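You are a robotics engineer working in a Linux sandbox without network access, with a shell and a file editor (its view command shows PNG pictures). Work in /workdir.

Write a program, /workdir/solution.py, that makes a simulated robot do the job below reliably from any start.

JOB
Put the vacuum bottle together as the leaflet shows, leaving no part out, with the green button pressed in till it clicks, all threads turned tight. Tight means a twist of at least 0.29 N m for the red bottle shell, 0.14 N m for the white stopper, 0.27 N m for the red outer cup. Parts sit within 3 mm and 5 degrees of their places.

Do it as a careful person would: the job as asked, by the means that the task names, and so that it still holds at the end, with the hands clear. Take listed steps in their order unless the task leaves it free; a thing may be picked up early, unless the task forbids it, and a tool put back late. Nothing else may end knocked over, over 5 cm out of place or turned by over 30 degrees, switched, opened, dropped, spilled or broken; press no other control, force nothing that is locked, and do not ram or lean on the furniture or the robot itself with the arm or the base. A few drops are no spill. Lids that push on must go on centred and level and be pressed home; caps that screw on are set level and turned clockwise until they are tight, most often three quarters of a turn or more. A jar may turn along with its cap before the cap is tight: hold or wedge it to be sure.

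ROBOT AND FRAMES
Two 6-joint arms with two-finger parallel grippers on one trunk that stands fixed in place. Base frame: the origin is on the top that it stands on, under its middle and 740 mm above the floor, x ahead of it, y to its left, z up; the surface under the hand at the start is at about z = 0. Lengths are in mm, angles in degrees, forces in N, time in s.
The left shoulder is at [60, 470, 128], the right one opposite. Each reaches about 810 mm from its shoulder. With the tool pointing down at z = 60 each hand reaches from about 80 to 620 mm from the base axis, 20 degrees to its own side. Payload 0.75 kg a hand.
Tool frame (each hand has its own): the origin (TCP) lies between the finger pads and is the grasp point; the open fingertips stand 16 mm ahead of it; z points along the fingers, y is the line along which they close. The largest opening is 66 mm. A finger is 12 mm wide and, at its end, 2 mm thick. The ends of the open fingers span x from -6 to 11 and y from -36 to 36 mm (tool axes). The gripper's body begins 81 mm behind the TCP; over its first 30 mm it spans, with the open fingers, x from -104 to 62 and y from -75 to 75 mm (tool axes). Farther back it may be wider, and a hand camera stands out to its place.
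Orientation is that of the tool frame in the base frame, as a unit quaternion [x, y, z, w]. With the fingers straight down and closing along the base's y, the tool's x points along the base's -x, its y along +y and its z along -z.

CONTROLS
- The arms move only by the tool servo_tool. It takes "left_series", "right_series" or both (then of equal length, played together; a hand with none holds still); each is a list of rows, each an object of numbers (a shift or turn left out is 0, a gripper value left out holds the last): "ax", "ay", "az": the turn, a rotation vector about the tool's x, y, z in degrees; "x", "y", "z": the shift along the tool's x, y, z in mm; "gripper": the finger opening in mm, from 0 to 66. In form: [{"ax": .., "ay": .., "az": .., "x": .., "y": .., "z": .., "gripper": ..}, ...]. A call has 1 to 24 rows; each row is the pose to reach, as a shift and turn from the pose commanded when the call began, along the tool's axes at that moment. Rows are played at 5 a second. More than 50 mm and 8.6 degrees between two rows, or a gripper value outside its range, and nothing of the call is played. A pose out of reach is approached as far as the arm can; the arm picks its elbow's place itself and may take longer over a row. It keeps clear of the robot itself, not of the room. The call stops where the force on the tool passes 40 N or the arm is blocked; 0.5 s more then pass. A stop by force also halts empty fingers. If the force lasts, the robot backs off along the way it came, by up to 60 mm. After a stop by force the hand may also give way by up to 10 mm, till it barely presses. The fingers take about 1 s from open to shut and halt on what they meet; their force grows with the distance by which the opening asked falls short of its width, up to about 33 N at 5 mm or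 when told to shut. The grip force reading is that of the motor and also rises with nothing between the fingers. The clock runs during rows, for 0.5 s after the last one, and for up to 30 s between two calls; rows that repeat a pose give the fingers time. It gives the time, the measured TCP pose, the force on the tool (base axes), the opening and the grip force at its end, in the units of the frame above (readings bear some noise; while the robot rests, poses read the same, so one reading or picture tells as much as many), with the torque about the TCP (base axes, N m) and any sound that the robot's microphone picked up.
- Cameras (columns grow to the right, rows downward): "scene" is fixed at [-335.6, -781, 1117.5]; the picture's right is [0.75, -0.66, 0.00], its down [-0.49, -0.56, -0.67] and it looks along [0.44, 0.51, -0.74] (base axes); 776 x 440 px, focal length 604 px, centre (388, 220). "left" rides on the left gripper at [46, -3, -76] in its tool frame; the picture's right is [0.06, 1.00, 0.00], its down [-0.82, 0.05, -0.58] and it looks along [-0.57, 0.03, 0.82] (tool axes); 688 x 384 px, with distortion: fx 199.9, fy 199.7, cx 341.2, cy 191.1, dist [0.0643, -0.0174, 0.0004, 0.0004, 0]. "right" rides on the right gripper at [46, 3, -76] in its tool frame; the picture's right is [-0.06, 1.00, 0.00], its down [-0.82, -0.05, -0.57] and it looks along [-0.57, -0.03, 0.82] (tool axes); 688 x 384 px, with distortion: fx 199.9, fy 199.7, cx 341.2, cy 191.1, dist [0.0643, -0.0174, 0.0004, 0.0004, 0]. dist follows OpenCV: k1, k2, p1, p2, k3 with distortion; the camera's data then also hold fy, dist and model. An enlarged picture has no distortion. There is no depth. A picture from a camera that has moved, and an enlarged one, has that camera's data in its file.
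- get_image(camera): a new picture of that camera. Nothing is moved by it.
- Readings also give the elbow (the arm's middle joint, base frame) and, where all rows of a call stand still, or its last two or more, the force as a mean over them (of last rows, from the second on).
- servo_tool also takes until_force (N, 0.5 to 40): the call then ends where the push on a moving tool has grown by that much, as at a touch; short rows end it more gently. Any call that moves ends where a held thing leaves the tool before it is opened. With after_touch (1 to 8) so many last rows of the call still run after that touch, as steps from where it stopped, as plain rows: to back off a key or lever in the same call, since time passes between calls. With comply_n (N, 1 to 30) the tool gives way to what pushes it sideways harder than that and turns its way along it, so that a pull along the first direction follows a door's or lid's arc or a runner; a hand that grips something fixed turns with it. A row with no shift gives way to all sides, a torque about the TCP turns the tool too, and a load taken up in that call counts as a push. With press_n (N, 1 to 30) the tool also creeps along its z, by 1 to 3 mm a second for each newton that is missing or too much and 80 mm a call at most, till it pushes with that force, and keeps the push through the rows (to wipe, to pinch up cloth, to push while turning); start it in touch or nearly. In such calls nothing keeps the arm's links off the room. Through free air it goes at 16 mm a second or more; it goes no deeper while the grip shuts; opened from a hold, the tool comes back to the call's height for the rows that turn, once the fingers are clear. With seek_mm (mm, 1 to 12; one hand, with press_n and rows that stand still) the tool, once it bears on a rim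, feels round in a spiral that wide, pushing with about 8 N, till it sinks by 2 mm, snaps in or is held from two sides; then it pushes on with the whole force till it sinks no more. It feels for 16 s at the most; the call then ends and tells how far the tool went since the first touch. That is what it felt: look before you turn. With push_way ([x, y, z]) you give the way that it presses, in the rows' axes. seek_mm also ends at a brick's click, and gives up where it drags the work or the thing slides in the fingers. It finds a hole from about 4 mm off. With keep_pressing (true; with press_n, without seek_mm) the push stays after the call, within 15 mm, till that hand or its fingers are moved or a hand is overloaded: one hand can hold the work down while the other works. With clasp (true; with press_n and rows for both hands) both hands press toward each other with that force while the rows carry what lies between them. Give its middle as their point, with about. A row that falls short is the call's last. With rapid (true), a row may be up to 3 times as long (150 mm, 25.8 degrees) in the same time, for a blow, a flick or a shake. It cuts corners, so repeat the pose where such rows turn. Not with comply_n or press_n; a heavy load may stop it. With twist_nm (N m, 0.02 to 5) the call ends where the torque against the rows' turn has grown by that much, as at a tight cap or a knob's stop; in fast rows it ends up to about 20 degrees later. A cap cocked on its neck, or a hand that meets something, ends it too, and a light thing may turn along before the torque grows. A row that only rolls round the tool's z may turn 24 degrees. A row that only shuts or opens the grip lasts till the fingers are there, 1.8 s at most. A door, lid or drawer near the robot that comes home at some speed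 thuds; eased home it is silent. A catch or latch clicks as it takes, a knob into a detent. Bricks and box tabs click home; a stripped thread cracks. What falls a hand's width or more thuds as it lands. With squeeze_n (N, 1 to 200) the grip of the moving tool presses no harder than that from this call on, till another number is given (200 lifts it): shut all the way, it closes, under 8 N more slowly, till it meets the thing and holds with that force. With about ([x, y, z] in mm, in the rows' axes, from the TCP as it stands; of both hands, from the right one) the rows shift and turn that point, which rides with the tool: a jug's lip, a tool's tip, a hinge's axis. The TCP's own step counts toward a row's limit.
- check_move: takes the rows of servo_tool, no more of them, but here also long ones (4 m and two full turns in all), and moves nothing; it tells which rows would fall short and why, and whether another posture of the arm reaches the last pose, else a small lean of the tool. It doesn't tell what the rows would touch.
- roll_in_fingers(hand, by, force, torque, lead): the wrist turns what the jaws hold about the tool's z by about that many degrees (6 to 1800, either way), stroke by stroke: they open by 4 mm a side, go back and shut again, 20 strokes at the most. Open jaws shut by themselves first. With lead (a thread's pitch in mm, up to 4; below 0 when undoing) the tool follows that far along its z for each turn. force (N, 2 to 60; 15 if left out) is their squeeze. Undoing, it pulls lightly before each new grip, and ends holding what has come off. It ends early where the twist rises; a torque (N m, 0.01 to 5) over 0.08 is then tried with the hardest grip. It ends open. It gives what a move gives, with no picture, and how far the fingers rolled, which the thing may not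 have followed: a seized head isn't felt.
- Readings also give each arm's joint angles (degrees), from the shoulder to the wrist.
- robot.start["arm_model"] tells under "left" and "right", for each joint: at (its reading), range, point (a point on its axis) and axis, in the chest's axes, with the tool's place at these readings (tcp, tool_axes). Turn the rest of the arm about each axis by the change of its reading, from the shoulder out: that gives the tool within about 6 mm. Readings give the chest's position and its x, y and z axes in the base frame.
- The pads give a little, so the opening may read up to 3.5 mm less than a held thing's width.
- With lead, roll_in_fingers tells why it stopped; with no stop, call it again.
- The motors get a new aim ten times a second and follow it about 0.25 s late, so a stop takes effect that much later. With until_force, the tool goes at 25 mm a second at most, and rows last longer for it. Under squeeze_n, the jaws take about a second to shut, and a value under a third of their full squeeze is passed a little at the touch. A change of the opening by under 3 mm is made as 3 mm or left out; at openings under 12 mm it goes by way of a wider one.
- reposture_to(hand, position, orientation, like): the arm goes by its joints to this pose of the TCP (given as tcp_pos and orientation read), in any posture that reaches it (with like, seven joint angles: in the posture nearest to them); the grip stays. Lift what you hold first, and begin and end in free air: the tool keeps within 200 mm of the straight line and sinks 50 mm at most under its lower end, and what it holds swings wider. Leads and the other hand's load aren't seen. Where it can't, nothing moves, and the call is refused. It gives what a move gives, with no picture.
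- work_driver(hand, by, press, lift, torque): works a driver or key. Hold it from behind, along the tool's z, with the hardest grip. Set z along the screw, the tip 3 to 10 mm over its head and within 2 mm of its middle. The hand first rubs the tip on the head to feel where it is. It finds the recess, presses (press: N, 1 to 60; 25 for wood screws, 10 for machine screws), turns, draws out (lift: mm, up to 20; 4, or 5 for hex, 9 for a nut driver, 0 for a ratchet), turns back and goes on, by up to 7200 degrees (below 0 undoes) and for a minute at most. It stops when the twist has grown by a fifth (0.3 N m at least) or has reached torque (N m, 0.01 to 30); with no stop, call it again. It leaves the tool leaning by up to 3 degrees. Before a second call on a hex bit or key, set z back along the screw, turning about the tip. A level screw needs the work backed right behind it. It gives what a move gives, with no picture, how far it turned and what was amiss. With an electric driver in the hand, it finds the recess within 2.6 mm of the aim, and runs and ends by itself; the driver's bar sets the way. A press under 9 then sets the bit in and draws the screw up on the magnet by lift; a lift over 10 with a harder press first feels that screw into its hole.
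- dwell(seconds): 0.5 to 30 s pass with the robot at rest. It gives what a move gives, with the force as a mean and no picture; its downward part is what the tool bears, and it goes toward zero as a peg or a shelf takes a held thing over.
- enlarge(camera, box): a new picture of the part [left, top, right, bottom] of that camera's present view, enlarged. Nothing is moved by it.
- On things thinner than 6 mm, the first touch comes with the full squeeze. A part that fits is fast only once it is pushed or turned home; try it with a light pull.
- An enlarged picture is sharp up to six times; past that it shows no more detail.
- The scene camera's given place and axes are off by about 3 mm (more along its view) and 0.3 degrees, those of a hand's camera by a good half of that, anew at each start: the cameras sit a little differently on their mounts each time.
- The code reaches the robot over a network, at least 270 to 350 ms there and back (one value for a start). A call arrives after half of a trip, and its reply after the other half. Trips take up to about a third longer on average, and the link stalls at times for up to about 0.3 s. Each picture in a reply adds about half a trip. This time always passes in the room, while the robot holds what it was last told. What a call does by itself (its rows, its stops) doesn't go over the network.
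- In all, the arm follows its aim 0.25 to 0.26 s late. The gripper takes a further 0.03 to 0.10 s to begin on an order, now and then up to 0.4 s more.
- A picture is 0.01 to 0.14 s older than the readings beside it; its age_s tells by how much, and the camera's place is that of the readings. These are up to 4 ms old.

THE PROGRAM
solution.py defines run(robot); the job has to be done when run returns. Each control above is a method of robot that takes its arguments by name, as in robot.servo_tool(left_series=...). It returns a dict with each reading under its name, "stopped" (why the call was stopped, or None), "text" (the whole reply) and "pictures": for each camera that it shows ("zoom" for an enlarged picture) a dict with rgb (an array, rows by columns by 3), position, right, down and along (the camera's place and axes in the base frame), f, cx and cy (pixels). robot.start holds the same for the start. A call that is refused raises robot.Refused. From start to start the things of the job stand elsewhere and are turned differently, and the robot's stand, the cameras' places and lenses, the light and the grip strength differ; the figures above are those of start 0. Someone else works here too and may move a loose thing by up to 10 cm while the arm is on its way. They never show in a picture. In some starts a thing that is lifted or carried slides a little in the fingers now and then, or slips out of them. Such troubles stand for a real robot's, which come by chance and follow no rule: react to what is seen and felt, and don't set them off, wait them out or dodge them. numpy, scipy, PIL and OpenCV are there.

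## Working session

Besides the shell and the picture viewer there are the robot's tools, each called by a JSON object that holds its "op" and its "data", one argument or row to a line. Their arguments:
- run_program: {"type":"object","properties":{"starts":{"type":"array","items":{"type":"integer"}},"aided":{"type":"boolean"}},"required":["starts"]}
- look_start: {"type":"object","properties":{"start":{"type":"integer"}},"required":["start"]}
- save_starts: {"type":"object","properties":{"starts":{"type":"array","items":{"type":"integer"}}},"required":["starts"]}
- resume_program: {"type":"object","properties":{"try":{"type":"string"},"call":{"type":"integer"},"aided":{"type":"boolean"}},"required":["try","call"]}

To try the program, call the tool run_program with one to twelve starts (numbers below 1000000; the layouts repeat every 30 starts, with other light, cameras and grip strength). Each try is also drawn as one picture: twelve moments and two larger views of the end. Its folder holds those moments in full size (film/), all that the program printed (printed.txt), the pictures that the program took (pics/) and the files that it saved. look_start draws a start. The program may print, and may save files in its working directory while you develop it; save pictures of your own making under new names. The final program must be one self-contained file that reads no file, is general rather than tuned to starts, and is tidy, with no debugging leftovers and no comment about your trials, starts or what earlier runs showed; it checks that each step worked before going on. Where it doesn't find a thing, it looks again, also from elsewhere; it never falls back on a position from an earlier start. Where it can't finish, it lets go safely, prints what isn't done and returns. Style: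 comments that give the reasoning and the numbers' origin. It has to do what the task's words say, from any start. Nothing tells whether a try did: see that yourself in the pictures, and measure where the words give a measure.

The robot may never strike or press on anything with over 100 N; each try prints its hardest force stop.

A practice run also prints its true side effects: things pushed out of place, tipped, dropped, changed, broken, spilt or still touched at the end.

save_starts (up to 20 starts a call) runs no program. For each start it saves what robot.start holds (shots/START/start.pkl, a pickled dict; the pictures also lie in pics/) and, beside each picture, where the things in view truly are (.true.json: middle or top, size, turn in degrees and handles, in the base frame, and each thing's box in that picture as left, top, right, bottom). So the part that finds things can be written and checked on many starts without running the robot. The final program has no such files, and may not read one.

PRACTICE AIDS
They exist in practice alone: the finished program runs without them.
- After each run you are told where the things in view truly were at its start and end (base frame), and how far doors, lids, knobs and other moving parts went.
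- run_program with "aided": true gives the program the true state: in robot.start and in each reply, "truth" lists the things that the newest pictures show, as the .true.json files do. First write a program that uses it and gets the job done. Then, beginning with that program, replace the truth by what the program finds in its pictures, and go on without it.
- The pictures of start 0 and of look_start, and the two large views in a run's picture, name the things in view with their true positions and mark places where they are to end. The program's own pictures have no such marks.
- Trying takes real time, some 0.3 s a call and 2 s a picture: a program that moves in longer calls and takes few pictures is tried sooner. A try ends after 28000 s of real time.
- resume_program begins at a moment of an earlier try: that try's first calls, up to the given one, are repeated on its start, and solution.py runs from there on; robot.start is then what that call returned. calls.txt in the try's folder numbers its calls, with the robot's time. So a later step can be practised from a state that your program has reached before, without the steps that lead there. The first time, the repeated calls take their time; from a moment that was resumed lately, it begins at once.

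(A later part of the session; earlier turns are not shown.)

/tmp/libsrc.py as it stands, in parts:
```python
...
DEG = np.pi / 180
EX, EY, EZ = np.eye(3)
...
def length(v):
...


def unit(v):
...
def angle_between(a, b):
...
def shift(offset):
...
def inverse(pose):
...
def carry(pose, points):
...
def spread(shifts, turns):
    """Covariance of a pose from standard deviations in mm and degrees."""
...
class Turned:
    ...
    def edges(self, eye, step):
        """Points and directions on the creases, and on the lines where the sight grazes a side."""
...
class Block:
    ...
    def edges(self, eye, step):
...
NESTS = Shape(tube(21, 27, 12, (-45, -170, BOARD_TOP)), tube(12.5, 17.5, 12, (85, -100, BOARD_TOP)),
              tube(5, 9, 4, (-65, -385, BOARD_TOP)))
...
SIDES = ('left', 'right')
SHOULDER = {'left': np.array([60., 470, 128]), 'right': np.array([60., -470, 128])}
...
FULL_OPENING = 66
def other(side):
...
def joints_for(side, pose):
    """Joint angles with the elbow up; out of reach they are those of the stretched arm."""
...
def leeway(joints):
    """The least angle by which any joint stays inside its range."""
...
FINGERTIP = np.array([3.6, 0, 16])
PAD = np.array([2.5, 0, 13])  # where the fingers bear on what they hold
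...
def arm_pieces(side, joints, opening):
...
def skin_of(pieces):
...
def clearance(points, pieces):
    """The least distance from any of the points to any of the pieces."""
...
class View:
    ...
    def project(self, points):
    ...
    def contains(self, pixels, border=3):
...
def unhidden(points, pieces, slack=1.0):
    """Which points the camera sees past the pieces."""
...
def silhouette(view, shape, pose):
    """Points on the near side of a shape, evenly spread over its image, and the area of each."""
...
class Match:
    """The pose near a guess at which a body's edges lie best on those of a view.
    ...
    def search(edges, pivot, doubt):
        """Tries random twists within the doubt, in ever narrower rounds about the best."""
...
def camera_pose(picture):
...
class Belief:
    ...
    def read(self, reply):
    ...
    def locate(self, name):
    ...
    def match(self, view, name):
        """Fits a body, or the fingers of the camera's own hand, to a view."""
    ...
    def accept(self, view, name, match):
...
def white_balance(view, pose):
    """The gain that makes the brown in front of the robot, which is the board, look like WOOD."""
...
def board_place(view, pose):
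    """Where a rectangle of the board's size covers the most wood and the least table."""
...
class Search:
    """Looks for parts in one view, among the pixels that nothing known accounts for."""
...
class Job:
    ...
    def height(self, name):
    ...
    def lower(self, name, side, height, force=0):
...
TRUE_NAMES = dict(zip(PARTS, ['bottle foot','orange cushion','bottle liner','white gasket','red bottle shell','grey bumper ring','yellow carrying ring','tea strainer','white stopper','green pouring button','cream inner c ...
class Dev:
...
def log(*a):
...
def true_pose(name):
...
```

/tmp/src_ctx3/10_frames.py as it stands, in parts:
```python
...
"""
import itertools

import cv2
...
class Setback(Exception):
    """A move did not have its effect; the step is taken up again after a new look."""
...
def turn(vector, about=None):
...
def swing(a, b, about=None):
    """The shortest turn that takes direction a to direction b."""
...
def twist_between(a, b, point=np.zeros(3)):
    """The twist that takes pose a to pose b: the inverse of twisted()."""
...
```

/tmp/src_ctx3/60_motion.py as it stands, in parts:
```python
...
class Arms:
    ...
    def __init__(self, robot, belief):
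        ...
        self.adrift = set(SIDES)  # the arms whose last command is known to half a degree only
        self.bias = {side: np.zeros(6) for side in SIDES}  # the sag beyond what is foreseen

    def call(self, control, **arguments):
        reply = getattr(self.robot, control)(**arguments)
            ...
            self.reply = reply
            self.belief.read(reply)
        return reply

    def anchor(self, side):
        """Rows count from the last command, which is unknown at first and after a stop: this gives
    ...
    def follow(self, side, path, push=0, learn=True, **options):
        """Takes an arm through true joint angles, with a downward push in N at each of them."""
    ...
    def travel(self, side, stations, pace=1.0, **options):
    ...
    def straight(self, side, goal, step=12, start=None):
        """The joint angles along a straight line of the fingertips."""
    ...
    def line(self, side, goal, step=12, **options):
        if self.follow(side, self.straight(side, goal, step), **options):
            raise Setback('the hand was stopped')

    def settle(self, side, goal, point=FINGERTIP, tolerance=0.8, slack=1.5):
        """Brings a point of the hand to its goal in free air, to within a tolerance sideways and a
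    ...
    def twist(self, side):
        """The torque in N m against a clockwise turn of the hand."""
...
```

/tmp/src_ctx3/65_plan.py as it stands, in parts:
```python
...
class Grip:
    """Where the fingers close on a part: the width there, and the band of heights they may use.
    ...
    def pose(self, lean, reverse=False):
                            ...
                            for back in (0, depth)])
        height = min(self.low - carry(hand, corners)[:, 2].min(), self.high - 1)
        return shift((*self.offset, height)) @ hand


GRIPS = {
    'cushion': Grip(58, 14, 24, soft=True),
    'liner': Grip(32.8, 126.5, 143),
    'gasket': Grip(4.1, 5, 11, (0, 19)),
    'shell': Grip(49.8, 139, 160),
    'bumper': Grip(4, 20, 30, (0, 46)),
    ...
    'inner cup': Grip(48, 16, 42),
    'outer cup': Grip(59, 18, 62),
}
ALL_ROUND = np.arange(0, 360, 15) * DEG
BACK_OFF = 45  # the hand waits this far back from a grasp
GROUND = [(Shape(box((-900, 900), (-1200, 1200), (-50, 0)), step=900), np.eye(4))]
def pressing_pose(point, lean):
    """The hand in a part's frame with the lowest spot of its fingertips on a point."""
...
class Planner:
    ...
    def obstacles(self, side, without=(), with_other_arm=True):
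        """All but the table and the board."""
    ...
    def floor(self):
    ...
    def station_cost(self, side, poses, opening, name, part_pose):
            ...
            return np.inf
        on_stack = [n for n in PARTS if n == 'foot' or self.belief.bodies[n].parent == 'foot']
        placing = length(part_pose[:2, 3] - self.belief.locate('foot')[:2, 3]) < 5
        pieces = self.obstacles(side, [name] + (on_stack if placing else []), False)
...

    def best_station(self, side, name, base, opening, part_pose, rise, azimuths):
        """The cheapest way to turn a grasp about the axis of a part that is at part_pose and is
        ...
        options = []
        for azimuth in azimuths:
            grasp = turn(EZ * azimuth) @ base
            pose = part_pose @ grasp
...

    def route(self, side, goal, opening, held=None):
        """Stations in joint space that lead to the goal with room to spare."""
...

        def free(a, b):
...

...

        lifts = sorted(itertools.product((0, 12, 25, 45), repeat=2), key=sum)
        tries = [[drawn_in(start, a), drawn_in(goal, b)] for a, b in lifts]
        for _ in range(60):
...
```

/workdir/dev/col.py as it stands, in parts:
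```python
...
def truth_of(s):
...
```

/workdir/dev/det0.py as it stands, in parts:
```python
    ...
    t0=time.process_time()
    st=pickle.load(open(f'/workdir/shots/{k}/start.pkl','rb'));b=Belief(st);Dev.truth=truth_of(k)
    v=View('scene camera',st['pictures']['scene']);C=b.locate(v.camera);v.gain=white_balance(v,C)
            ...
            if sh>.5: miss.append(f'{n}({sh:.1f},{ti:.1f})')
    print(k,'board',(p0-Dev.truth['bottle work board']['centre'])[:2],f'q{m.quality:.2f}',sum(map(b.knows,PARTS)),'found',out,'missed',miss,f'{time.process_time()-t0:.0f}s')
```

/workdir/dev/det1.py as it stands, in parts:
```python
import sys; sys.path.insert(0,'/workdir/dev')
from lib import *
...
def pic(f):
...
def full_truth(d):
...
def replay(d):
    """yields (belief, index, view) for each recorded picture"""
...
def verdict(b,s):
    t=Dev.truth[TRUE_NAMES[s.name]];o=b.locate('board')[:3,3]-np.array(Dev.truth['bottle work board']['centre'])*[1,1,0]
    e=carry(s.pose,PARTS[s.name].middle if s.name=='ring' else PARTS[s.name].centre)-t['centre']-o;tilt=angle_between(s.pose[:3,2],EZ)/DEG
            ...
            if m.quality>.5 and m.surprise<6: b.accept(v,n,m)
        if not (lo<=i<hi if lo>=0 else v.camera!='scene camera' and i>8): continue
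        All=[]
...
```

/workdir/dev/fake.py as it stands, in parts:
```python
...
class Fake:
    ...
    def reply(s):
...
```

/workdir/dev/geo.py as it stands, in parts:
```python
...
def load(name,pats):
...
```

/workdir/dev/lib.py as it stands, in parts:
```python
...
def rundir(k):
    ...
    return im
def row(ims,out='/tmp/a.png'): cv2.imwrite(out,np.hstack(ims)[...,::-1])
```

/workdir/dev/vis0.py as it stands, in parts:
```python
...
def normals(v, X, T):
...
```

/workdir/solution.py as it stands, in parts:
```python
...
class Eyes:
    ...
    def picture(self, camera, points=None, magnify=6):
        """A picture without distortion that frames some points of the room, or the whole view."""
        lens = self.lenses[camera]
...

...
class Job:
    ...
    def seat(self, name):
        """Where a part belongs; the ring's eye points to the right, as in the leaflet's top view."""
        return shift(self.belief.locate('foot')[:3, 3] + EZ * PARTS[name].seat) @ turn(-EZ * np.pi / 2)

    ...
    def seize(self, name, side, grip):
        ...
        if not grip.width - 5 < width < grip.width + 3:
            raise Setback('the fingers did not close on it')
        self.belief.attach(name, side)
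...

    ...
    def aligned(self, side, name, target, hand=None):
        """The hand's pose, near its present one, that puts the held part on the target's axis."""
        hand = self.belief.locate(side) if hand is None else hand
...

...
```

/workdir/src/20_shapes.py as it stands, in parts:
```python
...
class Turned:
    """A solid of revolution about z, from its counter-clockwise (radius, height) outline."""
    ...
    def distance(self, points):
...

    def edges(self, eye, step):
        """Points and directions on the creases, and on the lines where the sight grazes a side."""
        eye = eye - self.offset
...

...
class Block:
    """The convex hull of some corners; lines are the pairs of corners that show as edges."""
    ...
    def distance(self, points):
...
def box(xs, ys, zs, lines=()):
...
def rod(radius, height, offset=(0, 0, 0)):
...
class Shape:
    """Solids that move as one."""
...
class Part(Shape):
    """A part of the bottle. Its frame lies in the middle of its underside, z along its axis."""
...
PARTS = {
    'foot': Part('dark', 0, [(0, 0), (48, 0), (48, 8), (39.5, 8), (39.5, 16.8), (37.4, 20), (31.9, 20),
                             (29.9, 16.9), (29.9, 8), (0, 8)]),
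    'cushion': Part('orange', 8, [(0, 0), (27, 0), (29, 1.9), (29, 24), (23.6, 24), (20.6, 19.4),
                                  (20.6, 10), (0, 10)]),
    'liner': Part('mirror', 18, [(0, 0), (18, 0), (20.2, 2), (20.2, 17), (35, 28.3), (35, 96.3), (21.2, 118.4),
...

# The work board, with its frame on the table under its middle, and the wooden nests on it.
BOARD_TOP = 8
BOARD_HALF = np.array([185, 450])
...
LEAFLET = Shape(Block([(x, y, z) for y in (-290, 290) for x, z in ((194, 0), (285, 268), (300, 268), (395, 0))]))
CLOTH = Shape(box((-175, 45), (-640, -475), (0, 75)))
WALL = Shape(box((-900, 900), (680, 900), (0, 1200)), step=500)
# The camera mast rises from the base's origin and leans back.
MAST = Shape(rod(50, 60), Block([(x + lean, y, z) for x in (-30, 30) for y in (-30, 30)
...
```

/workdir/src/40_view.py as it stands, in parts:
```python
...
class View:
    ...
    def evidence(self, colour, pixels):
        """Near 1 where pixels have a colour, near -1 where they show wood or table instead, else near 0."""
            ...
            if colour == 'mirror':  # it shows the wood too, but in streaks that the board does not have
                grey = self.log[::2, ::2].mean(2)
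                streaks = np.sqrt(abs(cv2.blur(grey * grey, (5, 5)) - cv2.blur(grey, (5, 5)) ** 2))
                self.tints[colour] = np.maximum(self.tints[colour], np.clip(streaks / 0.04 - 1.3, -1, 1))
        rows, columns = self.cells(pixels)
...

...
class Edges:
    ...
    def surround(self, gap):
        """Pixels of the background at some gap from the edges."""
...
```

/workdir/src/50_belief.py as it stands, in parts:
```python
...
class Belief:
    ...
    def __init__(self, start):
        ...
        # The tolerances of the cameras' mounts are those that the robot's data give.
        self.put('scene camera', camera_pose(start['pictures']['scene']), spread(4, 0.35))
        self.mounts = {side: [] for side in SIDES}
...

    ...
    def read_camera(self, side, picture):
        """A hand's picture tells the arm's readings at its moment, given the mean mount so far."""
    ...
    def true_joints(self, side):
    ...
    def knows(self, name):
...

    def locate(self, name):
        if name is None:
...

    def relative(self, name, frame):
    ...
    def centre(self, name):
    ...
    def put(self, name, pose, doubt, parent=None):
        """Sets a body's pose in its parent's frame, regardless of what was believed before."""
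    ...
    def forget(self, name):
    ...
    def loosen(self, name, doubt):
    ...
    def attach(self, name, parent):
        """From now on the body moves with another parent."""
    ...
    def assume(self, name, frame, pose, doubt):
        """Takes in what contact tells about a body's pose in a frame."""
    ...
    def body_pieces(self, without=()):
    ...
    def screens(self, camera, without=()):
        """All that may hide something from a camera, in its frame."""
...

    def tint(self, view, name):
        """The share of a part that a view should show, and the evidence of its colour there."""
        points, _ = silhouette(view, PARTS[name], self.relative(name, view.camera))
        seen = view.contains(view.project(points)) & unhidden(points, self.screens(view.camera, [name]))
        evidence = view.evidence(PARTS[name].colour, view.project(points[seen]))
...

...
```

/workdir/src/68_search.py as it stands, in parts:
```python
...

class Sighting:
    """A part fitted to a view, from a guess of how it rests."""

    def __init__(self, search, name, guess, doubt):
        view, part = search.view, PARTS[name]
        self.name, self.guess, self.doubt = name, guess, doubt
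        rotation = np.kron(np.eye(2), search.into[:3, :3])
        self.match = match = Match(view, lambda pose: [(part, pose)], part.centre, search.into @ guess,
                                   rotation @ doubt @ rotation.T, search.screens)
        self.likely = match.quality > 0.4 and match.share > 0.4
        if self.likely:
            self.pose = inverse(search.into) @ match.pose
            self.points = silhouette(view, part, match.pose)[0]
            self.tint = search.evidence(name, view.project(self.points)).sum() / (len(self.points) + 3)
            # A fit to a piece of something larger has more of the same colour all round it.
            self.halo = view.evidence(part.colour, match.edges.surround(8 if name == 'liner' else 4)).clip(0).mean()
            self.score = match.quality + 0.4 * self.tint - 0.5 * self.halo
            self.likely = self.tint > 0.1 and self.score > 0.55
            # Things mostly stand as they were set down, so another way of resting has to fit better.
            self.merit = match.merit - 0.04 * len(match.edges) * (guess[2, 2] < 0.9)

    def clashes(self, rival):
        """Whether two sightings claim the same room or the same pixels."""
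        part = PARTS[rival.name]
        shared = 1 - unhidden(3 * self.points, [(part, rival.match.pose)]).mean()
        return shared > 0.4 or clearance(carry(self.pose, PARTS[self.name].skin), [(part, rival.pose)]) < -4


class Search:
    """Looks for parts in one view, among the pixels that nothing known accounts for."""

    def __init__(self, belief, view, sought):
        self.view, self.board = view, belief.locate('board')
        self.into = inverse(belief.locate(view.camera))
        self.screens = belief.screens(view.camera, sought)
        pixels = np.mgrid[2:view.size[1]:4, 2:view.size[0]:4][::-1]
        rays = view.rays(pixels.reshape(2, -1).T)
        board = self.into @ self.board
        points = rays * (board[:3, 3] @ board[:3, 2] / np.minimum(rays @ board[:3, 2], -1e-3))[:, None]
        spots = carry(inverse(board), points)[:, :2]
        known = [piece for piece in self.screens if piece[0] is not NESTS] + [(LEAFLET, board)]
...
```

```bash
cd /workdir && python3 - <<'E'
p='src/40_view.py';s=open(p).read()
s=s.replace("""                grey = self.log[::2, ::2].mean(2)
                streaks = np.sqrt(abs(cv2.blur(grey * grey, (5, 5)) - cv2.blur(grey, (5, 5)) ** 2))
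""","""                grey, window = self.log[::2, ::2].mean(2), (int(np.clip(self.focal / 250, 5, 15)) | 1,) * 2
                streaks = np.sqrt(abs(cv2.blur(grey * grey, window) - cv2.blur(grey, window) ** 2))
""")
open(p,'w').write(s)
p='src/68_search.py';s=open(p).read()
s=s.replace("view.evidence(part.colour, match.edges.surround(8 if name == 'liner' else 4)).clip(0).mean()","view.evidence(part.colour, match.edges.surround(4)).clip(0).mean() * (name != 'liner')")
s=s.replace("match.quality > 0.4 and match.share > 0.4","match.quality > 0.4 and match.share > 0.6").replace("self.tint > 0.1 and self.score > 0.55","self.tint > 0.1 and self.score > 0.7")
open(p,'w').write(s)
E
(python3 dev/det1.py 3:7 31 32 35 38 40 42 > /tmp/o1 2>&1 &  python3 dev/det1.py 3:7 43 45 49 52 54 59 > /tmp/o2 2>&1; wait); cat /tmp/o1 /tmp/o2
```

```text
31 7s/view foot3 cush0 line2 gask0 shel2 bump3 ring0 stra3 stop0 butt0 inne3 oute0
    BAD [4] button e2 t92/0 q0.68 c0.18 h0.00 v0.6 s0.75
    BAD [5] liner e11 t0/0 q0.54 c0.81 h0.00 v1.0 s0.86
32 7s/view foot2 cush3 line3 gask0 shel2 bump0 ring2 stra2 stop2 butt2 inne3 oute0
    BAD [3] gasket e9 t69/0 q0.62 c0.57 h0.10 v0.8 s0.80
    BAD [4] strainer e7 t88/0 q0.61 c0.25 h0.00 v0.6 s0.71
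    BAD [4] gasket e668 t90/0 q0.44 c0.72 h0.00 v0.8 s0.73
35 7s/view foot2 cush2 line0 gask2 shel2 bump0 ring2 stra3 stop2 butt2 inne2 oute0
    BAD [3] cushion e740 t98/14 q0.60 c0.32 h0.06 v0.8 s0.70
    BAD [4] cushion e12 t14/14 q0.90 c0.70 h0.03 v0.9 s1.17
    BAD [4] inner cup e1 t180/0 q0.80 c0.67 h0.17 v0.7 s0.98
38 6s/view foot2 cush3 line2 gask0 shel2 bump2 ring2 stra2 stop2 butt0 inne2 oute1
    BAD [3] liner e19 t12/0 q0.56 c0.70 h0.00 v0.7 s0.84
    BAD [3] gasket e271 t80/0 q0.58 c0.51 h0.18 v0.9 s0.70
40 7s/view foot3 cush0 line1:.74 gask1 shel2 bump0 ring2 stra3 stop3 butt1 inne3 oute0
42 7s/view foot0 cush3 line0 gask0 shel2 bump0 ring2 stra0 stop3 butt2 inne0 oute2
43 8s/view foot4 cush3 line2 gask2 shel4 bump3:.76 ring3 stra3 stop0 butt2 inne3 oute2
    BAD [3] liner e22 t150/0 q0.50 c0.92 h0.00 v1.0 s0.87
45 7s/view foot2 cush2 line2 gask1 shel2 bump2 ring2 stra2 stop2 butt2 inne2 oute2
    BAD [3] liner e10 t179/0 q0.49 c0.64 h0.00 v0.7 s0.74
49 7s/view foot4 cush0 line3 gask2 shel2 bump2:.76 ring2 stra0 stop3 butt0 inne3 oute2
    BAD [3] button e2 t19/0 q0.65 c0.29 h0.07 v0.6 s0.73
    BAD [4] button e2 t16/0 q0.63 c0.40 h0.07 v0.7 s0.75
52 7s/view foot2 cush3 line3 gask0 shel2 bump2:.75 ring2 stra2 stop2 butt0 inne3 oute2
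54 1s/view foot0 cush0 line0 gask1 shel0 bump0 ring0 stra0 stop0 butt0 inne0 oute0
59 8s/view foot0 cush3 line1 gask2 shel3 bump2 ring2 stra0 stop3 butt2 inne1 oute2
    BAD [4] liner e11 t2/0 q0.58 c0.59 h0.00 v0.8 s0.82
```

```bash
cd /workdir && cat > /tmp/t4.py <<'E'
import sys; sys.path.insert(0,'/workdir/dev')
from det1 import *
ims=[]
for k in sys.argv[1:]:
    d=rundir('28_'+k);Dev.truth=full_truth(d)
    for b,i,v in replay(d):
        for n in [s for s in SIDES if v.camera.startswith(s)]+['board']:
            m=b.match(v,n)
            if m.quality>.5 and m.surprise<6: b.accept(v,n,m)
        if i==2:
            S=Search(b,v,[]);im=(255*(v.rgb/255.)**.7)
            rays=v.rays(np.mgrid[:440,:776][::-1].reshape(2,-1).T);hid=~unhidden(rays*5000,[p for p in S.screens if p[0] is not NESTS]).reshape(440,776)
            im=np.ascontiguousarray(im.astype(np.uint8));cs,_=cv2.findContours(np.uint8(hid),cv2.RETR_LIST,cv2.CHAIN_APPROX_NONE);cv2.drawContours(im,cs,-1,(255,0,255),1)
            cv2.putText(im,f"{k} {b.locate(v.camera)[:3,3].round()}",(3,16),0,.6,(0,255,255),1)
            ims.append(im);break
cv2.imwrite('/tmp/a.png',np.vstack([np.hstack(ims[i:i+2]) for i in range(0,len(ims),2)])[...,::-1])
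E
python3 /tmp/t4.py 31 35 54 43 38 42
```

```text
(no output)
```

View /tmp/a.png

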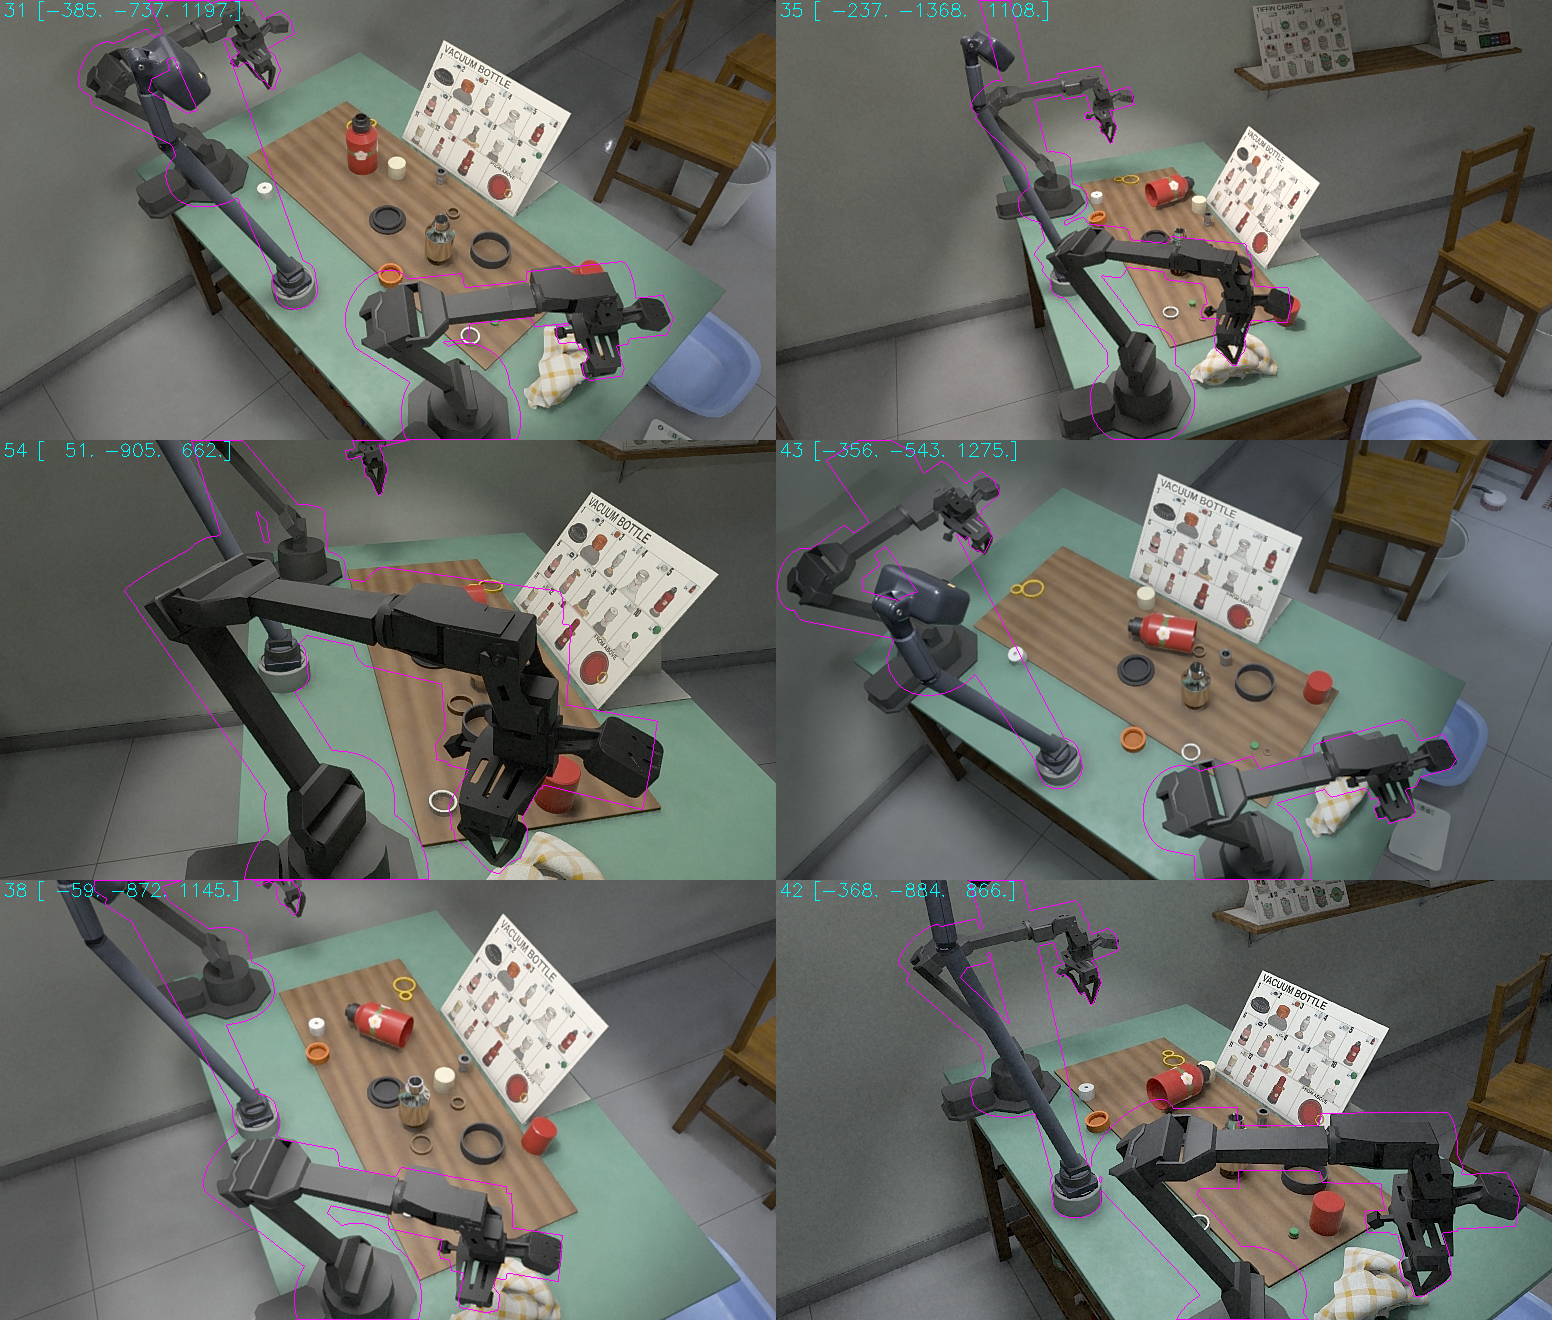

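```bash
cd /workdir && cat > /tmp/t5.py <<'E'
import sys; sys.path.insert(0,'/workdir/dev')
from det1 import *
obs={'knee':{31:(157,125),35:(204,105),43:(149,240),42:(169,68),38:(95,62)},'joint':{31:(140,63),35:(197,45),43:(117,170)},'head':{31:(180,75),35:(218,52),43:(150,155)},'low':{31:(290,268),43:(280,308),42:(298,290),38:(255,222)}}
for n,o in obs.items():
    A=0;B=0;L=[]
    for k,p in o.items():
        j=pic(rundir(f'28_{k}')+'/pics/000_scene.png');T=camera_pose(j);r=T[:3,:3]@View('s',j).rays(np.array([p],float))[0];M=np.eye(3)-np.outer(r,r);A=A+M;B=B+M@T[:3,3];L.append((M,T[:3,3]))
    x=np.linalg.solve(A,B);print(n,x,[round(length(M@(x-c))) for M,c in L])
E
python3 /tmp/t5.py; grep -n "MAST" src/*.py | cut -c1-150
```

```text
knee [-161.74   11.59  571.76] [23, 6, 12, 10, 6]
joint [-155.57    0.76  713.61] [7, 6, 3]
head [-111.71   -4.97  690.8 ] [15, 7, 8]
low [ 4.78  9.62 74.48] [6, 10, 9, 7]
src/20_shapes.py:196:MAST = Shape(rod(50, 60), Block([(x + lean, y, z) for x in (-30, 30) for y in (-30, 30)
src/50_belief.py:175:        pieces = self.body_pieces(['board', *without]) + [(MAST, np.eye(4))]
src/65_plan.py:65:        pieces = [(shape, board) for shape in (LEAFLET, CLOTH, WALL)] + [(MAST, np.eye(4))]
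```

```bash
cd /workdir && grep -h "GRIP" runs/0{16,17,18,19,20,21,22,23,24,25,26,27}_*/log.txt | awk '{$1="";$2="";print}' | sort | uniq -c | tr '\n' ';'; python3 - <<'E'
import pickle,glob
for d in sorted(glob.glob('/workdir/runs/0[12]*')):
    try: D=pickle.load(open(d+'/data.pkl','rb'))
    except: continue
    h=[(x['n'],x['r'].get('heard')) for x in D if x['r'].get('heard')];s=[(x['n'],x['r']['stopped'][:70]) for x in D if x['r'].get('stopped')]
    if h or s: print(d[-12:],h,s)
E
grep -h "LOWER bumper" runs/02*/log.txt | tail -3
```

```text
      1   GRIP bumper 2.80;      1   GRIP bumper 3.20;      2   GRIP button 16.40;      1   GRIP gasket 3.20;      1   GRIP inner cup 46.40;      1   GRIP outer cup 56.80;      1   GRIP outer cup 57.20;      2   GRIP outer cup 57.60;      1   GRIP ring 31.20;      4   GRIP shell 49.20;      2   GRIP stopper 37.60;      2   GRIP stopper 38.80;      1   GRIP strainer 30.80;/011_start12 [] [(55, 'stopped in row 4 (right hand): the held thing left the tool; the comma')]
/013_start12 [] [(10, 'stopped in row 2 (left hand): the force on the tool passed its limit a'), (22, 'stopped in row 3 (left hand): the force on the tool passed its limit a'), (34, 'stopped in row 3 (left hand): the force on the tool passed its limit a'), (45, 'stopped in row 3 (left hand): the force on the tool passed its limit a')]
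s/014_start7 [] [(15, 'stopped in row 3 (left hand): the held thing left the tool; the comman')]
s/026_start7 [(473, 'snap')] []
[258 454s] LOWER bumper to 105.00 F 0 got [ -0.02   0.17 104.88]
```

```bash
cd /workdir && python3 - <<'E'
p='src/20_shapes.py';s=open(p).read()
s=s[:s.index('# The camera mast rises')]+'''# The mast rises from the base's origin, leans back to a knee and carries a head.
MAST = Shape(rod(50, 80), box((-185, -135), (-25, 25), (570, 740)), box((-150, -65), (-65, 65), (635, 745)),
             Block([(x + lean, y, z) for x in (-25, 25) for y in (-25, 25) for lean, z in ((10, 50), (-162, 572))]),
             step=100)
'''
s=s.replace('''# The work board, with its frame''','''

def assembly(names):
    """Some parts in their seats as one shape in the foot's frame; its colour is that of the largest."""
    if len(names) == 1:
        return PARTS['foot']
    largest = PARTS['shell' if 'shell' in names else 'liner' if 'liner' in names else 'foot']
    return Part(largest.colour, 0, PARTS['foot'].solids[0].outline,
                *(Turned(PARTS[name].solids[0].outline, EZ * PARTS[name].seat) for name in names if name != 'foot'))


# The work board, with its frame''').replace("}\n\n\n\ndef assembly","}\n\n\ndef assembly")
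s=s.replace('''    def edges(self, eye, step):
        found = [edge for solid''','''    def normals(self, points):
        return unit(np.array([self.distance(points + 0.8 * a) - self.distance(points - 0.8 * a) for a in np.eye(3)]).T)

    def edges(self, eye, step):
        found = [edge for solid''')
open(p,'w').write(s)

p='src/68_search.py';s=open(p).read()
head=s[:s.index('class Sighting:')]
s=head+'''class Sighting:
    """A part fitted to a view, from a guess of how it rests."""

    def __init__(self, search, name, guess, doubt):
        view, part = search.view, search.parts[name]
        self.name, self.part, self.guess, self.doubt = name, part, guess, doubt
        rotation = np.kron(np.eye(2), search.into[:3, :3])
        self.match = match = Match(view, lambda pose: [(part, pose)], part.centre, search.into @ guess,
                                   rotation @ doubt @ rotation.T, search.screens)
        self.likely, self.merit = False, -np.inf
        if match.quality < 0.4 or match.share < 0.6:
            return
        self.pose = inverse(search.into) @ match.pose
        self.points = silhouette(view, part, match.pose)[0]
        pixels = view.project(self.points)
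        self.tint = search.evidence(name, pixels).sum() / (len(pixels) + 3)
        # A fit to a piece of something larger has more of the same colour all round it.
        self.halo = view.evidence(part.colour, match.edges.surround(4)).clip(0).mean() * (part.colour != 'mirror')
        self.score = match.quality + 0.4 * self.tint - 0.5 * self.halo
        self.likely = self.tint > 0.1 and self.score > 0.7
        # The light comes from above, so the faces that look up are the bright ones: that tells the
        # closed end of a cup from the open one.
        upward = part.normals(carry(inverse(match.pose), self.points)) @ self.pose[2, :3]
        moments = np.cov(upward, view.log[view.cells(pixels)].mean(1))
        self.shading = moments[0, 1] / np.sqrt((moments[0, 0] + 0.02) * (moments[1, 1] + 0.003))
        standing = guess[2, 2] > 0.7  # as things mostly do; another way of resting has to fit better
        self.merit = match.merit + 4 * np.sqrt(len(match.edges)) * (0.3 * self.shading + 0.15 * standing)

    def clashes(self, rival):
        """Whether two sightings claim the same room or the same pixels."""
        shared = 1 - unhidden(3 * self.points, [(rival.part, rival.match.pose)]).mean()
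        return shared > 0.4 or clearance(carry(self.pose, self.part.skin), [(rival.part, rival.pose)]) < -4


def without_clashes(sightings):
    kept = []
    for sighting in sightings:
        if not any(sighting.clashes(k) or k.clashes(sighting) for k in kept):
            kept.append(sighting)
    return kept


class Search:
    """Looks for parts in one view, among the pixels that nothing known accounts for."""

    def __init__(self, belief, view, without=()):
        self.view, self.board = view, belief.locate('board')
        self.parts = {**PARTS, 'foot': assembly(belief.stack())}
        self.into = inverse(belief.locate(view.camera))
        self.screens = belief.screens(view.camera, without)
        pixels = np.mgrid[2:view.size[1]:4, 2:view.size[0]:4][::-1]
        rays = view.rays(pixels.reshape(2, -1).T)
        board = self.into @ self.board
        points = rays * (board[:3, 3] @ board[:3, 2] / np.minimum(rays @ board[:3, 2], -1e-3))[:, None]
        spots = carry(inverse(board), points)[:, :2]
        known = [piece for piece in self.screens if piece[0] is not NESTS] + [(LEAFLET, board)]
        fresh = ((spots > TABLE_LOW) & (spots < TABLE_HIGH)).all(1) & unhidden(points, known)
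        # The cloth is white with yellow stripes, so only the pale parts are not looked for there.
        self.fresh = [cv2.erode(np.uint8(mask).reshape(pixels.shape[1:]), np.ones((3, 3)))
                      for mask in (fresh & unhidden(points, [(CLOTH, board)]), fresh)]

    def evidence(self, name, pixels):
        colour = self.parts[name].colour
        fresh = self.fresh[colour in ('red', 'orange', 'green', 'dark')]
        cells = tuple(np.minimum(cells // 4, size - 1) for cells, size in zip(self.view.cells(pixels), fresh.shape))
        evidence = self.view.evidence(colour, pixels)
        return np.where(fresh[cells], evidence, np.minimum(evidence, 0))

    def patches(self, name, height, least=0.08):
        """The middles of the best patches of a part's colour, taken to lie at some height."""
        part = self.parts[name]
        grid = carry(self.board, floor_grid(TABLE_LOW, TABLE_HIGH, 4)) + EZ * height
        size = int(part.radius / 2) | 1
        cover = cv2.blur(self.evidence(name, self.view.project(carry(self.into, grid))).clip(0), (size, size))
        cover = cv2.blur(cover, (size // 2 | 1,) * 2)
        for _ in range(4):
            best = np.unravel_index(cover.argmax(), cover.shape)
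            if cover[best] < least:
                return
            yield grid[best]
            cover[length(grid - grid[best]) < 1.2 * part.reach + 10] = 0

    def slide(self, name, pose):
        """Slides a pose over the table to where it covers the most of its colour: (cover, share, pose)."""
        part = self.parts[name]
        points, area = silhouette(self.view, part, self.into @ pose)
        offset, cover = np.zeros(3), 0
        for step in (part.reach / 5, part.reach / 18):
            offsets = offset + floor_grid((-4, -4), (5, 5), 1).reshape(-1, 3) * step
            covers = self.evidence(name, self.view.project(points + (offsets @ self.into[:3, :3].T)[:, None])).sum(1)
            offset, cover = offsets[covers.argmax()], covers.max()
        return cover * area, cover / (len(points) + 1), shift(offset) @ pose

    def bedded(self, name, pose):
        """Sets a pose down along the line of sight, and tells how far from level it may rest."""
        part = self.parts[name]
        low = carry(inverse(self.board) @ pose, part.skin)
        low = low[low[:, 2] < low[:, 2].min() + 9] * [1, 1, 0] + EZ * (BOARD_TOP + 2)
        inside = (BOARD_HALF - abs(low[:, :2])).min(1)
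        uneven = inside.min() < 3 and inside.max() > -10 or NESTS.distance(low).min() < 3
        sight = carry(pose, part.middle) - inverse(self.into)[:3, 3]
        drop = BOARD_TOP if inside.max() < 0 else 2 * (inside.min() < 0)
        tilt = 0.4 if abs(pose[2, 2]) > 0.9 and (not uneven or name == 'liner') else 12 if uneven else 4
        play = 3 + part.reach / 10
        return (shift(sight * drop / abs(sight[2])) @ pose,
                spread((play, play, 3.5 if tilt > 4 else tilt / 4 + 0.4), (tilt, tilt, 10)))

    def on_table(self, name):
        """The likely sightings of a loose part, one for each patch of its colour."""
        found = []
        for group in rests(name):
            for spot in self.patches(name, BOARD_TOP + carry(group[0], self.parts[name].middle)[2]):
                tries = [self.slide(name, shift((*spot[:2], BOARD_TOP)) @ pose) for pose in group]
                for _, share, pose in sorted(tries, key=lambda t: -t[0])[:3]:
                    if share > 0.1:
                        found.append(Sighting(self, name, *self.bedded(name, pose)))
        return without_clashes(sorted((s for s in found if s.likely), key=lambda s: -s.merit))

    def best(self, names):
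        """Sightings that agree with each other, the surest and largest first."""
        found = [sighting for name in names for sighting in self.on_table(name)]
        return without_clashes(sorted(found, key=lambda s: -s.score * s.part.reach ** 0.2))
'''
open(p,'w').write(s)
p='src/50_belief.py';s=open(p).read()
s=s.replace('''    def locate(self, name):''','''    def stack(self):
        return [name for name in PARTS if name == 'foot' or self.bodies[name].parent == 'foot']

    def locate(self, name):''')
open(p,'w').write(s)
E
cat > /tmp/t6.py <<'E'
# merit margins between the true class and the others
import sys; sys.path.insert(0,'/workdir/dev')
from det1 import *
R={}
for k in sys.argv[2:]:
    d=rundir('28_'+k);Dev.truth=full_truth(d)
    for b,i,v in replay(d):
        for n in [s for s in SIDES if v.camera.startswith(s)]+['board']:
            m=b.match(v,n)
            if m.quality>.5 and m.surprise<6: b.accept(v,n,m)
        if i<9: continue
        o=b.locate('board')[:3,3]-np.array(Dev.truth['bottle work board']['centre'])*[1,1,0]
        for n in PARTS: b.put(n,shift(o*[1,1,0])@true_pose(n),spread(1,1))
        for n in PARTS:
            c=carry(inverse(b.locate(v.camera)),b.centre(n))
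            if c[2]<0 or not v.contains(v.project(c),100 if v.camera=='scene camera' else 20) or n in('foot','ring'): continue
            S=Search(b,v,[n]);t=Dev.truth[TRUE_NAMES[n]]['tilt'];F=[]
            for group in rests(n):
                tries=[S.slide(n,shift((*b.centre(n)[:2],8))@p) for p in group]
                F+=[Sighting(S,n,*S.bedded(n,p)) for _,sh,p in sorted(tries,key=lambda t:-t[0])[:3] if sh>.1]
            F=[f for f in F if f.merit>-np.inf]
            T=[f for f in F if not verdict(b,f)[0]];W=[f for f in F if abs(angle_between(f.pose[:3,2],EZ)/DEG-t)>45]
            if T and W:
                a,w=max(T,key=lambda f:f.merit),max(W,key=lambda f:f.merit);N=np.sqrt(len(a.match.edges))
                R.setdefault(n,[]).append(((a.merit-w.merit)/N,(a.match.merit-w.match.merit)/N,a.shading,w.shading,v.camera!='scene camera',int(k),i,w.likely))
        for n in PARTS: b.forget(n)
pickle.dump(R,open(sys.argv[1],'wb'))
E
(python3 /tmp/t6.py /tmp/r1 31 32 35 38 40 42 &  python3 /tmp/t6.py /tmp/r2 43 45 49 52 54 59; wait); python3 - <<'E'
import pickle,numpy as np
np.set_printoptions(precision=1,suppress=True,linewidth=200)
A,B=pickle.load(open('/tmp/r1','rb')),pickle.load(open('/tmp/r2','rb'))
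for n in A:
    a=np.array(A[n]+B.get(n,[]))
    for h in(0,1):
        x=a[a[:,4]==h]
        if len(x): print(n,'hand' if h else 'zoom',len(x),'margin',np.percentile(x[:,0],[0,10,50]),'edges only',np.percentile(x[:,1],[0,10,50]),'shading',np.median(x[:,2:4],0),'wrong',x[x[:,0]<0][:,5:].astype(int).tolist())
E
```

```text
button zoom 13 margin [2.1 2.1 2.9] edges only [1.5 1.5 2.2] shading [0.9 0.7] wrong []
button hand 15 margin [-0.5  0.3  1.5] edges only [-0.2 -0.1  0.7] shading [0.8 0.6] wrong [[52, 22, 1]]
shell zoom 1 margin [10.5 10.5 10.5] edges only [9.7 9.7 9.7] shading [0.2 0. ] wrong []
shell hand 5 margin [2.3 2.5 4.3] edges only [1.5 2.4 3.8] shading [ 0.2 -0. ] wrong []
strainer zoom 15 margin [3.6 3.9 4.6] edges only [2.1 2.4 3.1] shading [ 0.6 -0. ] wrong []
strainer hand 16 margin [-0.2  0.3  1.2] edges only [-1.5 -0.9 -0.2] shading [ 0.6 -0. ] wrong [[32, 24, 1]]
inner cup zoom 15 margin [2.3 2.3 2.6] edges only [1.  1.  1.2] shading [0.9 0.3] wrong []
inner cup hand 27 margin [-0.7  0.4  1.2] edges only [-1.3 -0.4  0.2] shading [0.9 0.3] wrong [[35, 24, 1]]
stopper zoom 12 margin [1.9 2.  3. ] edges only [0.6 0.8 1.9] shading [0.9 0.5] wrong []
stopper hand 3 margin [3.2 3.3 3.7] edges only [2.  2.1 2.4] shading [0.7 0.2] wrong []
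cushion zoom 11 margin [6.5 6.7 7.4] edges only [5.5 5.6 6.3] shading [0.9 0.6] wrong []
cushion hand 16 margin [1.9 2.1 3.1] edges only [0.4 0.7 1.9] shading [0.7 0. ] wrong []
gasket zoom 10 margin [4.5 5.2 6. ] edges only [3.2 3.8 4.6] shading [0.9 0.2] wrong []
gasket hand 4 margin [1.7 1.8 2.1] edges only [0.6 0.7 1.1] shading [ 0.2 -0.2] wrong []
liner zoom 8 margin [4.1 4.2 5.1] edges only [3.4 3.6 4.6] shading [0. 0.] wrong []
liner hand 20 margin [1.  2.  2.6] edges only [0.2 1.2 1.9] shading [0.2 0.1] wrong []
outer cup zoom 10 margin [2.8 2.8 3.3] edges only [1.5 1.6 2.1] shading [0.8 0.3] wrong []
outer cup hand 26 margin [-1.1  0.1  1.5] edges only [-1.6 -0.5  0.7] shading [0.8 0.4] wrong [[43, 22, 1], [54, 22, 1]]
```

```bash
cd /workdir && cp -r src /tmp/src_ctx5a && cat > src/70_eyes.py <<'E'
# ---------------------------------------------------------------------------------------------
# Looking.

class Eyes:
    NUDGED = spread((8, 8, 1), (2, 2, 12))
    SLID = spread(5, (6, 18, 6))  # in the fingers a part turns mostly about their closing line

    def __init__(self, arms, belief):
        self.arms, self.belief = arms, belief
        self.lenses = {camera: View(camera + ' camera', picture)
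                       for camera, picture in arms.robot.start['pictures'].items()}
        for lens in self.lenses.values():
            lens.gain = white_balance(lens, belief.locate(lens.camera))

    def picture(self, camera, points=None, magnify=6):
        """A picture without distortion that frames some points of the room, or the whole view."""
        lens = self.lenses[camera]
        middle, half = lens.size / 2, lens.size / 2
        if points is not None:
            pixels = np.clip(self.pixels(camera, points), 0, lens.size)
            half = half * np.clip(((np.ptp(pixels, axis=0) * 1.1 + 14) / lens.size).max(), 1 / magnify, 1)
            middle = np.clip((pixels.min(0) + pixels.max(0)) / 2, half, lens.size - half)
        frame = np.round(np.r_[middle - half, middle + half]).astype(int).tolist()
        picture = self.arms.call('enlarge', camera=camera, box=frame)['pictures']['zoom']
        if camera in SIDES:
            self.belief.read_camera(camera, picture)
        return View(lens.camera, picture, lens.gain)

    def pixels(self, camera, points):
        lens = self.lenses[camera]
        return lens.project(carry(inverse(self.belief.locate(lens.camera)), points))

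    def close_up(self, camera, spot, reach):
        return self.picture(camera, spot + reach * np.r_[np.eye(3), -np.eye(3)])

    def skin(self, *names):
        return skin_of([(PARTS[name], self.belief.locate(name)) for name in names])

    def missing(self):
        return [name for name in PARTS if not self.belief.bodies[name].known]

    def find_board(self):
        """The board is the landmark by which all cameras are set right."""
        belief, view = self.belief, self.picture('scene')
        belief.put('board', shift(board_place(view, belief.locate(view.camera))), spread((8, 8, 0.3), (0.05, 0.05, 1)))
        if not self.fit(view, 'board'):
            belief.forget('board')
        return belief.knows('board')

    def fit(self, view, name, strictness=0):
        """Takes in the fit of a body if it is good; the liner's and the shell's edges show less well."""
        match = self.belief.match(view, name)
        good = (match.quality > (0.42 if name in ('liner', 'shell') else 0.5) + 0.1 * strictness
                and match.share > 0.12 + 0.2 * strictness and match.surprise < 6)
        if good:
            self.belief.accept(view, name, match)
        return good

    def refit(self, view, name, mover):
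        """Tries a fit again on the chance that the mover was nudged, or slid in the fingers."""
        belief, before = self.belief, self.belief.covariance.copy()
        belief.loosen(mover, self.SLID if belief.holder(mover) else self.NUDGED)
        if self.fit(view, name, 1):
            return True
        belief.covariance = before
        return False

    def update(self, view):
        """Fits all that should show in a view, and forgets what is gone. Returns the names of what was seen."""
        belief = self.belief
        sizes = {}
        for name in filter(belief.knows, PARTS):
            centre = carry(inverse(belief.locate(view.camera)), belief.centre(name))
            size = PARTS[name].reach / length(centre)
            if view.contains(view.project(centre), -view.focal * size):
                sizes[name] = size + (belief.holder(name) is None)  # what stands still sets the camera right first
        names = sorted(sizes, key=sizes.get, reverse=True)
        landmarks = [side for side in SIDES if view.camera == side + ' camera'] + ['board']
        seen = [name for name in landmarks + names if self.fit(view, name)]
        for name in names:
            if name in seen or not belief.knows(name):
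                continue
            share, tint = belief.tint(view, name)
            stack = belief.stack()
            mover = 'foot' if name in stack and not set(stack) & set(seen) else name
            if share > 0.3 and belief.bodies[mover].parent != 'foot' and self.refit(view, name, mover):
                seen.append(name)
            elif share > 0.5 and tint < -0.3 and not belief.holder(name) and self.steady(view):
                log('GONE', name, mover, share, tint)
                belief.forget(mover)
        return seen

    def look(self, camera, points=None, magnify=6):
        self.view = self.picture(camera, points, magnify)
        return self.update(self.view)

    def steady(self, view):
        """Whether the camera's own aim is known well enough to tell where things are."""
        return np.trace(self.belief.doubt(view.camera, 'board')[3:, 3:]) < (1.2 * DEG) ** 2

    def adopt(self, view, sighting):
        log('FOUND', sighting.name, view.camera, sighting.score, sighting.merit)
        self.belief.put(sighting.name, sighting.guess, sighting.doubt)
        self.belief.accept(view, sighting.name, sighting.match)

    def search(self, view, names):
        """Looks for some of the missing parts; each find masks its pixels for the next round."""
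        found = []
        while self.steady(view) and set(names) & set(self.missing()):
            sightings = Search(self.belief, view).best([name for name in self.missing() if name in names])
            for sighting in sightings:
                if sighting.name not in found:
                    self.adopt(view, sighting)
                    found.append(sighting.name)
            if not sightings:
                break
        return found

    def examine(self, camera, name):
        """Tries all the ways in which a loose part may rest against a close-up. Returns whether it was seen."""
        belief, centre = self.belief, self.belief.centre(name)
        if not self.lenses[camera].contains(self.pixels(camera, centre)):
            return False
        view = self.close_up(camera, centre, PARTS[name].reach + 12)
        seen = name in self.update(view)
        if not belief.knows(name):
            return bool(self.search(view, [name]))
        if belief.bodies[name].parent is None and name != 'foot' and self.steady(view):
            search = Search(belief, view, [name])
            present = Sighting(search, name, belief.locate(name), spread(2, 3))
            for rival in search.on_table(name)[:1]:
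                change = twist_between(belief.locate(name), rival.pose, PARTS[name].centre)
                differs = length(change[:3]) > 8 or angle_between(rival.pose[:3, 2], belief.locate(name)[:3, 2]) > 20 * DEG
                if not seen or differs and rival.merit > present.merit:
                    self.adopt(view, rival)
                    return True
            if not seen and present.match.share > 0.8 and present.match.quality < 0.45:
                log('GONE after close-up', name, present.match.quality)
                belief.forget(name)
        return seen

    def scan(self, camera, points=None):
        """Brings the belief up to date in a view, and closes in on each patch that might be a missing part."""
        view = self.picture(camera, points)
        self.update(view)
        for name in self.search(view, PARTS):
            if self.belief.knows(name):
                self.examine(camera, name)
        for name in self.missing() if self.steady(view) else ():
            for spot in itertools.islice(Search(self.belief, view).patches(name, PARTS[name].height / 2, 0.15), 2):
                if name in self.missing():
                    close = self.close_up(camera, spot, 1.3 * PARTS[name].reach + 25)
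                    self.update(close)
                    self.search(close, [name])

    def survey(self):
        """Scans the table with the scene camera, in three overlapping tiles."""
        for middle in (0, -300, 300):
            corners = np.array(list(itertools.product((-260, 220), (middle - 190, middle + 190), [30])))
            self.scan('scene', carry(self.belief.locate('board'), corners))

    def seek_on_stack(self, camera, name, heights):
        """Looks whether a part that left the fingers came to rest on the stack, at one of some heights."""
        belief, seat = self.belief, PARTS[name].seat
        view = self.close_up(camera, carry(belief.locate('foot'), EZ * (seat + (heights[-1] + PARTS[name].height) / 2)),
                             PARTS[name].reach + heights[-1] / 2 + 15)
        self.update(view)
        doubt, best = spread((3, 3, 5), (6, 6, 10)), (0, None)
        for height, heading in itertools.product(heights, ALL_ROUND[::2] if name == 'ring' else [0]):
            pose = shift(EZ * (seat + height)) @ turn(EZ * heading)
            belief.put(name, pose, doubt, 'foot')
            match = belief.match(view, name)
            tint = belief.tint(view, name, match.pose)[1]
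            if match.quality > 0.5 and match.share > 0.25 and tint > 0.25 and match.quality + 0.4 * tint > best[0]:
                best = (match.quality + 0.4 * tint, pose)
        log('ON STACK?', name, best[0])
        if best[0]:
            belief.put(name, best[1], doubt, 'foot')
        if not (best[0] and self.fit(view, name)):
            belief.forget(name)
E
python3 - <<'E'
p='/workdir/src/50_belief.py';s=open(p).read()
s=s.replace('''    def stack(self):''','''    def holder(self, name):
        return self.bodies[name].parent if self.bodies[name].parent in SIDES else None

    def stack(self):''')
s=s.replace('''    def tint(self, view, name):
        """The share of a part that a view should show, and the evidence of its colour there."""
        points, _ = silhouette(view, PARTS[name], self.relative(name, view.camera))
''','''    def tint(self, view, name, pose=None):
        """The share of a part that a view should show, and the evidence of its colour there."""
        points, _ = silhouette(view, PARTS[name], self.relative(name, view.camera) if pose is None else pose)
''')
open(p,'w').write(s)

p='/workdir/src/10_frames.py';s=open(p).read()
s=s.replace("import itertools\n","import functools\nimport itertools\n")
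open(p,'w').write(s)

p='/workdir/src/60_motion.py';s=open(p).read()
s=s.replace("""  # the sag beyond what is foreseen
""","""  # the sag beyond what is foreseen
        self.sounds = []
""").replace("""            self.belief.read(reply)
""","""            self.belief.read(reply)
            self.sounds.append(str(reply.get('heard')))
""")
open(p,'w').write(s)

p='/workdir/src/65_plan.py';s=open(p).read()
s=s.replace('''        height = min(self.low - carry(hand, corners)[:, 2].min(), self.high - 1)
''','''        heights = carry(hand, corners)[:, 2]
        if abs(lean) < 100 * DEG:
            height = min(self.low - heights.min(), self.high - 1)
        else:  # from the underside of a part that stands on its head
            height = max(self.high - 1.5 - heights.max(), self.low + 1)
''')
s=s.replace('''        on_stack = [n for n in PARTS if n == 'foot' or self.belief.bodies[n].parent == 'foot']
''','''        on_stack = self.belief.stack()
''')
s=s.replace('''    def best_station(self, side, name, base, opening, part_pose, rise, azimuths):''','''    def best_station(self, side, name, base, opening, part_pose, rise):''')
s=s.replace('''        for azimuth in azimuths:
''','''        for azimuth in [0] if name == 'ring' else ALL_ROUND:
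''')
s=s.replace('''    def route(self''','''    def stations(self, name, opening, pose, rise):
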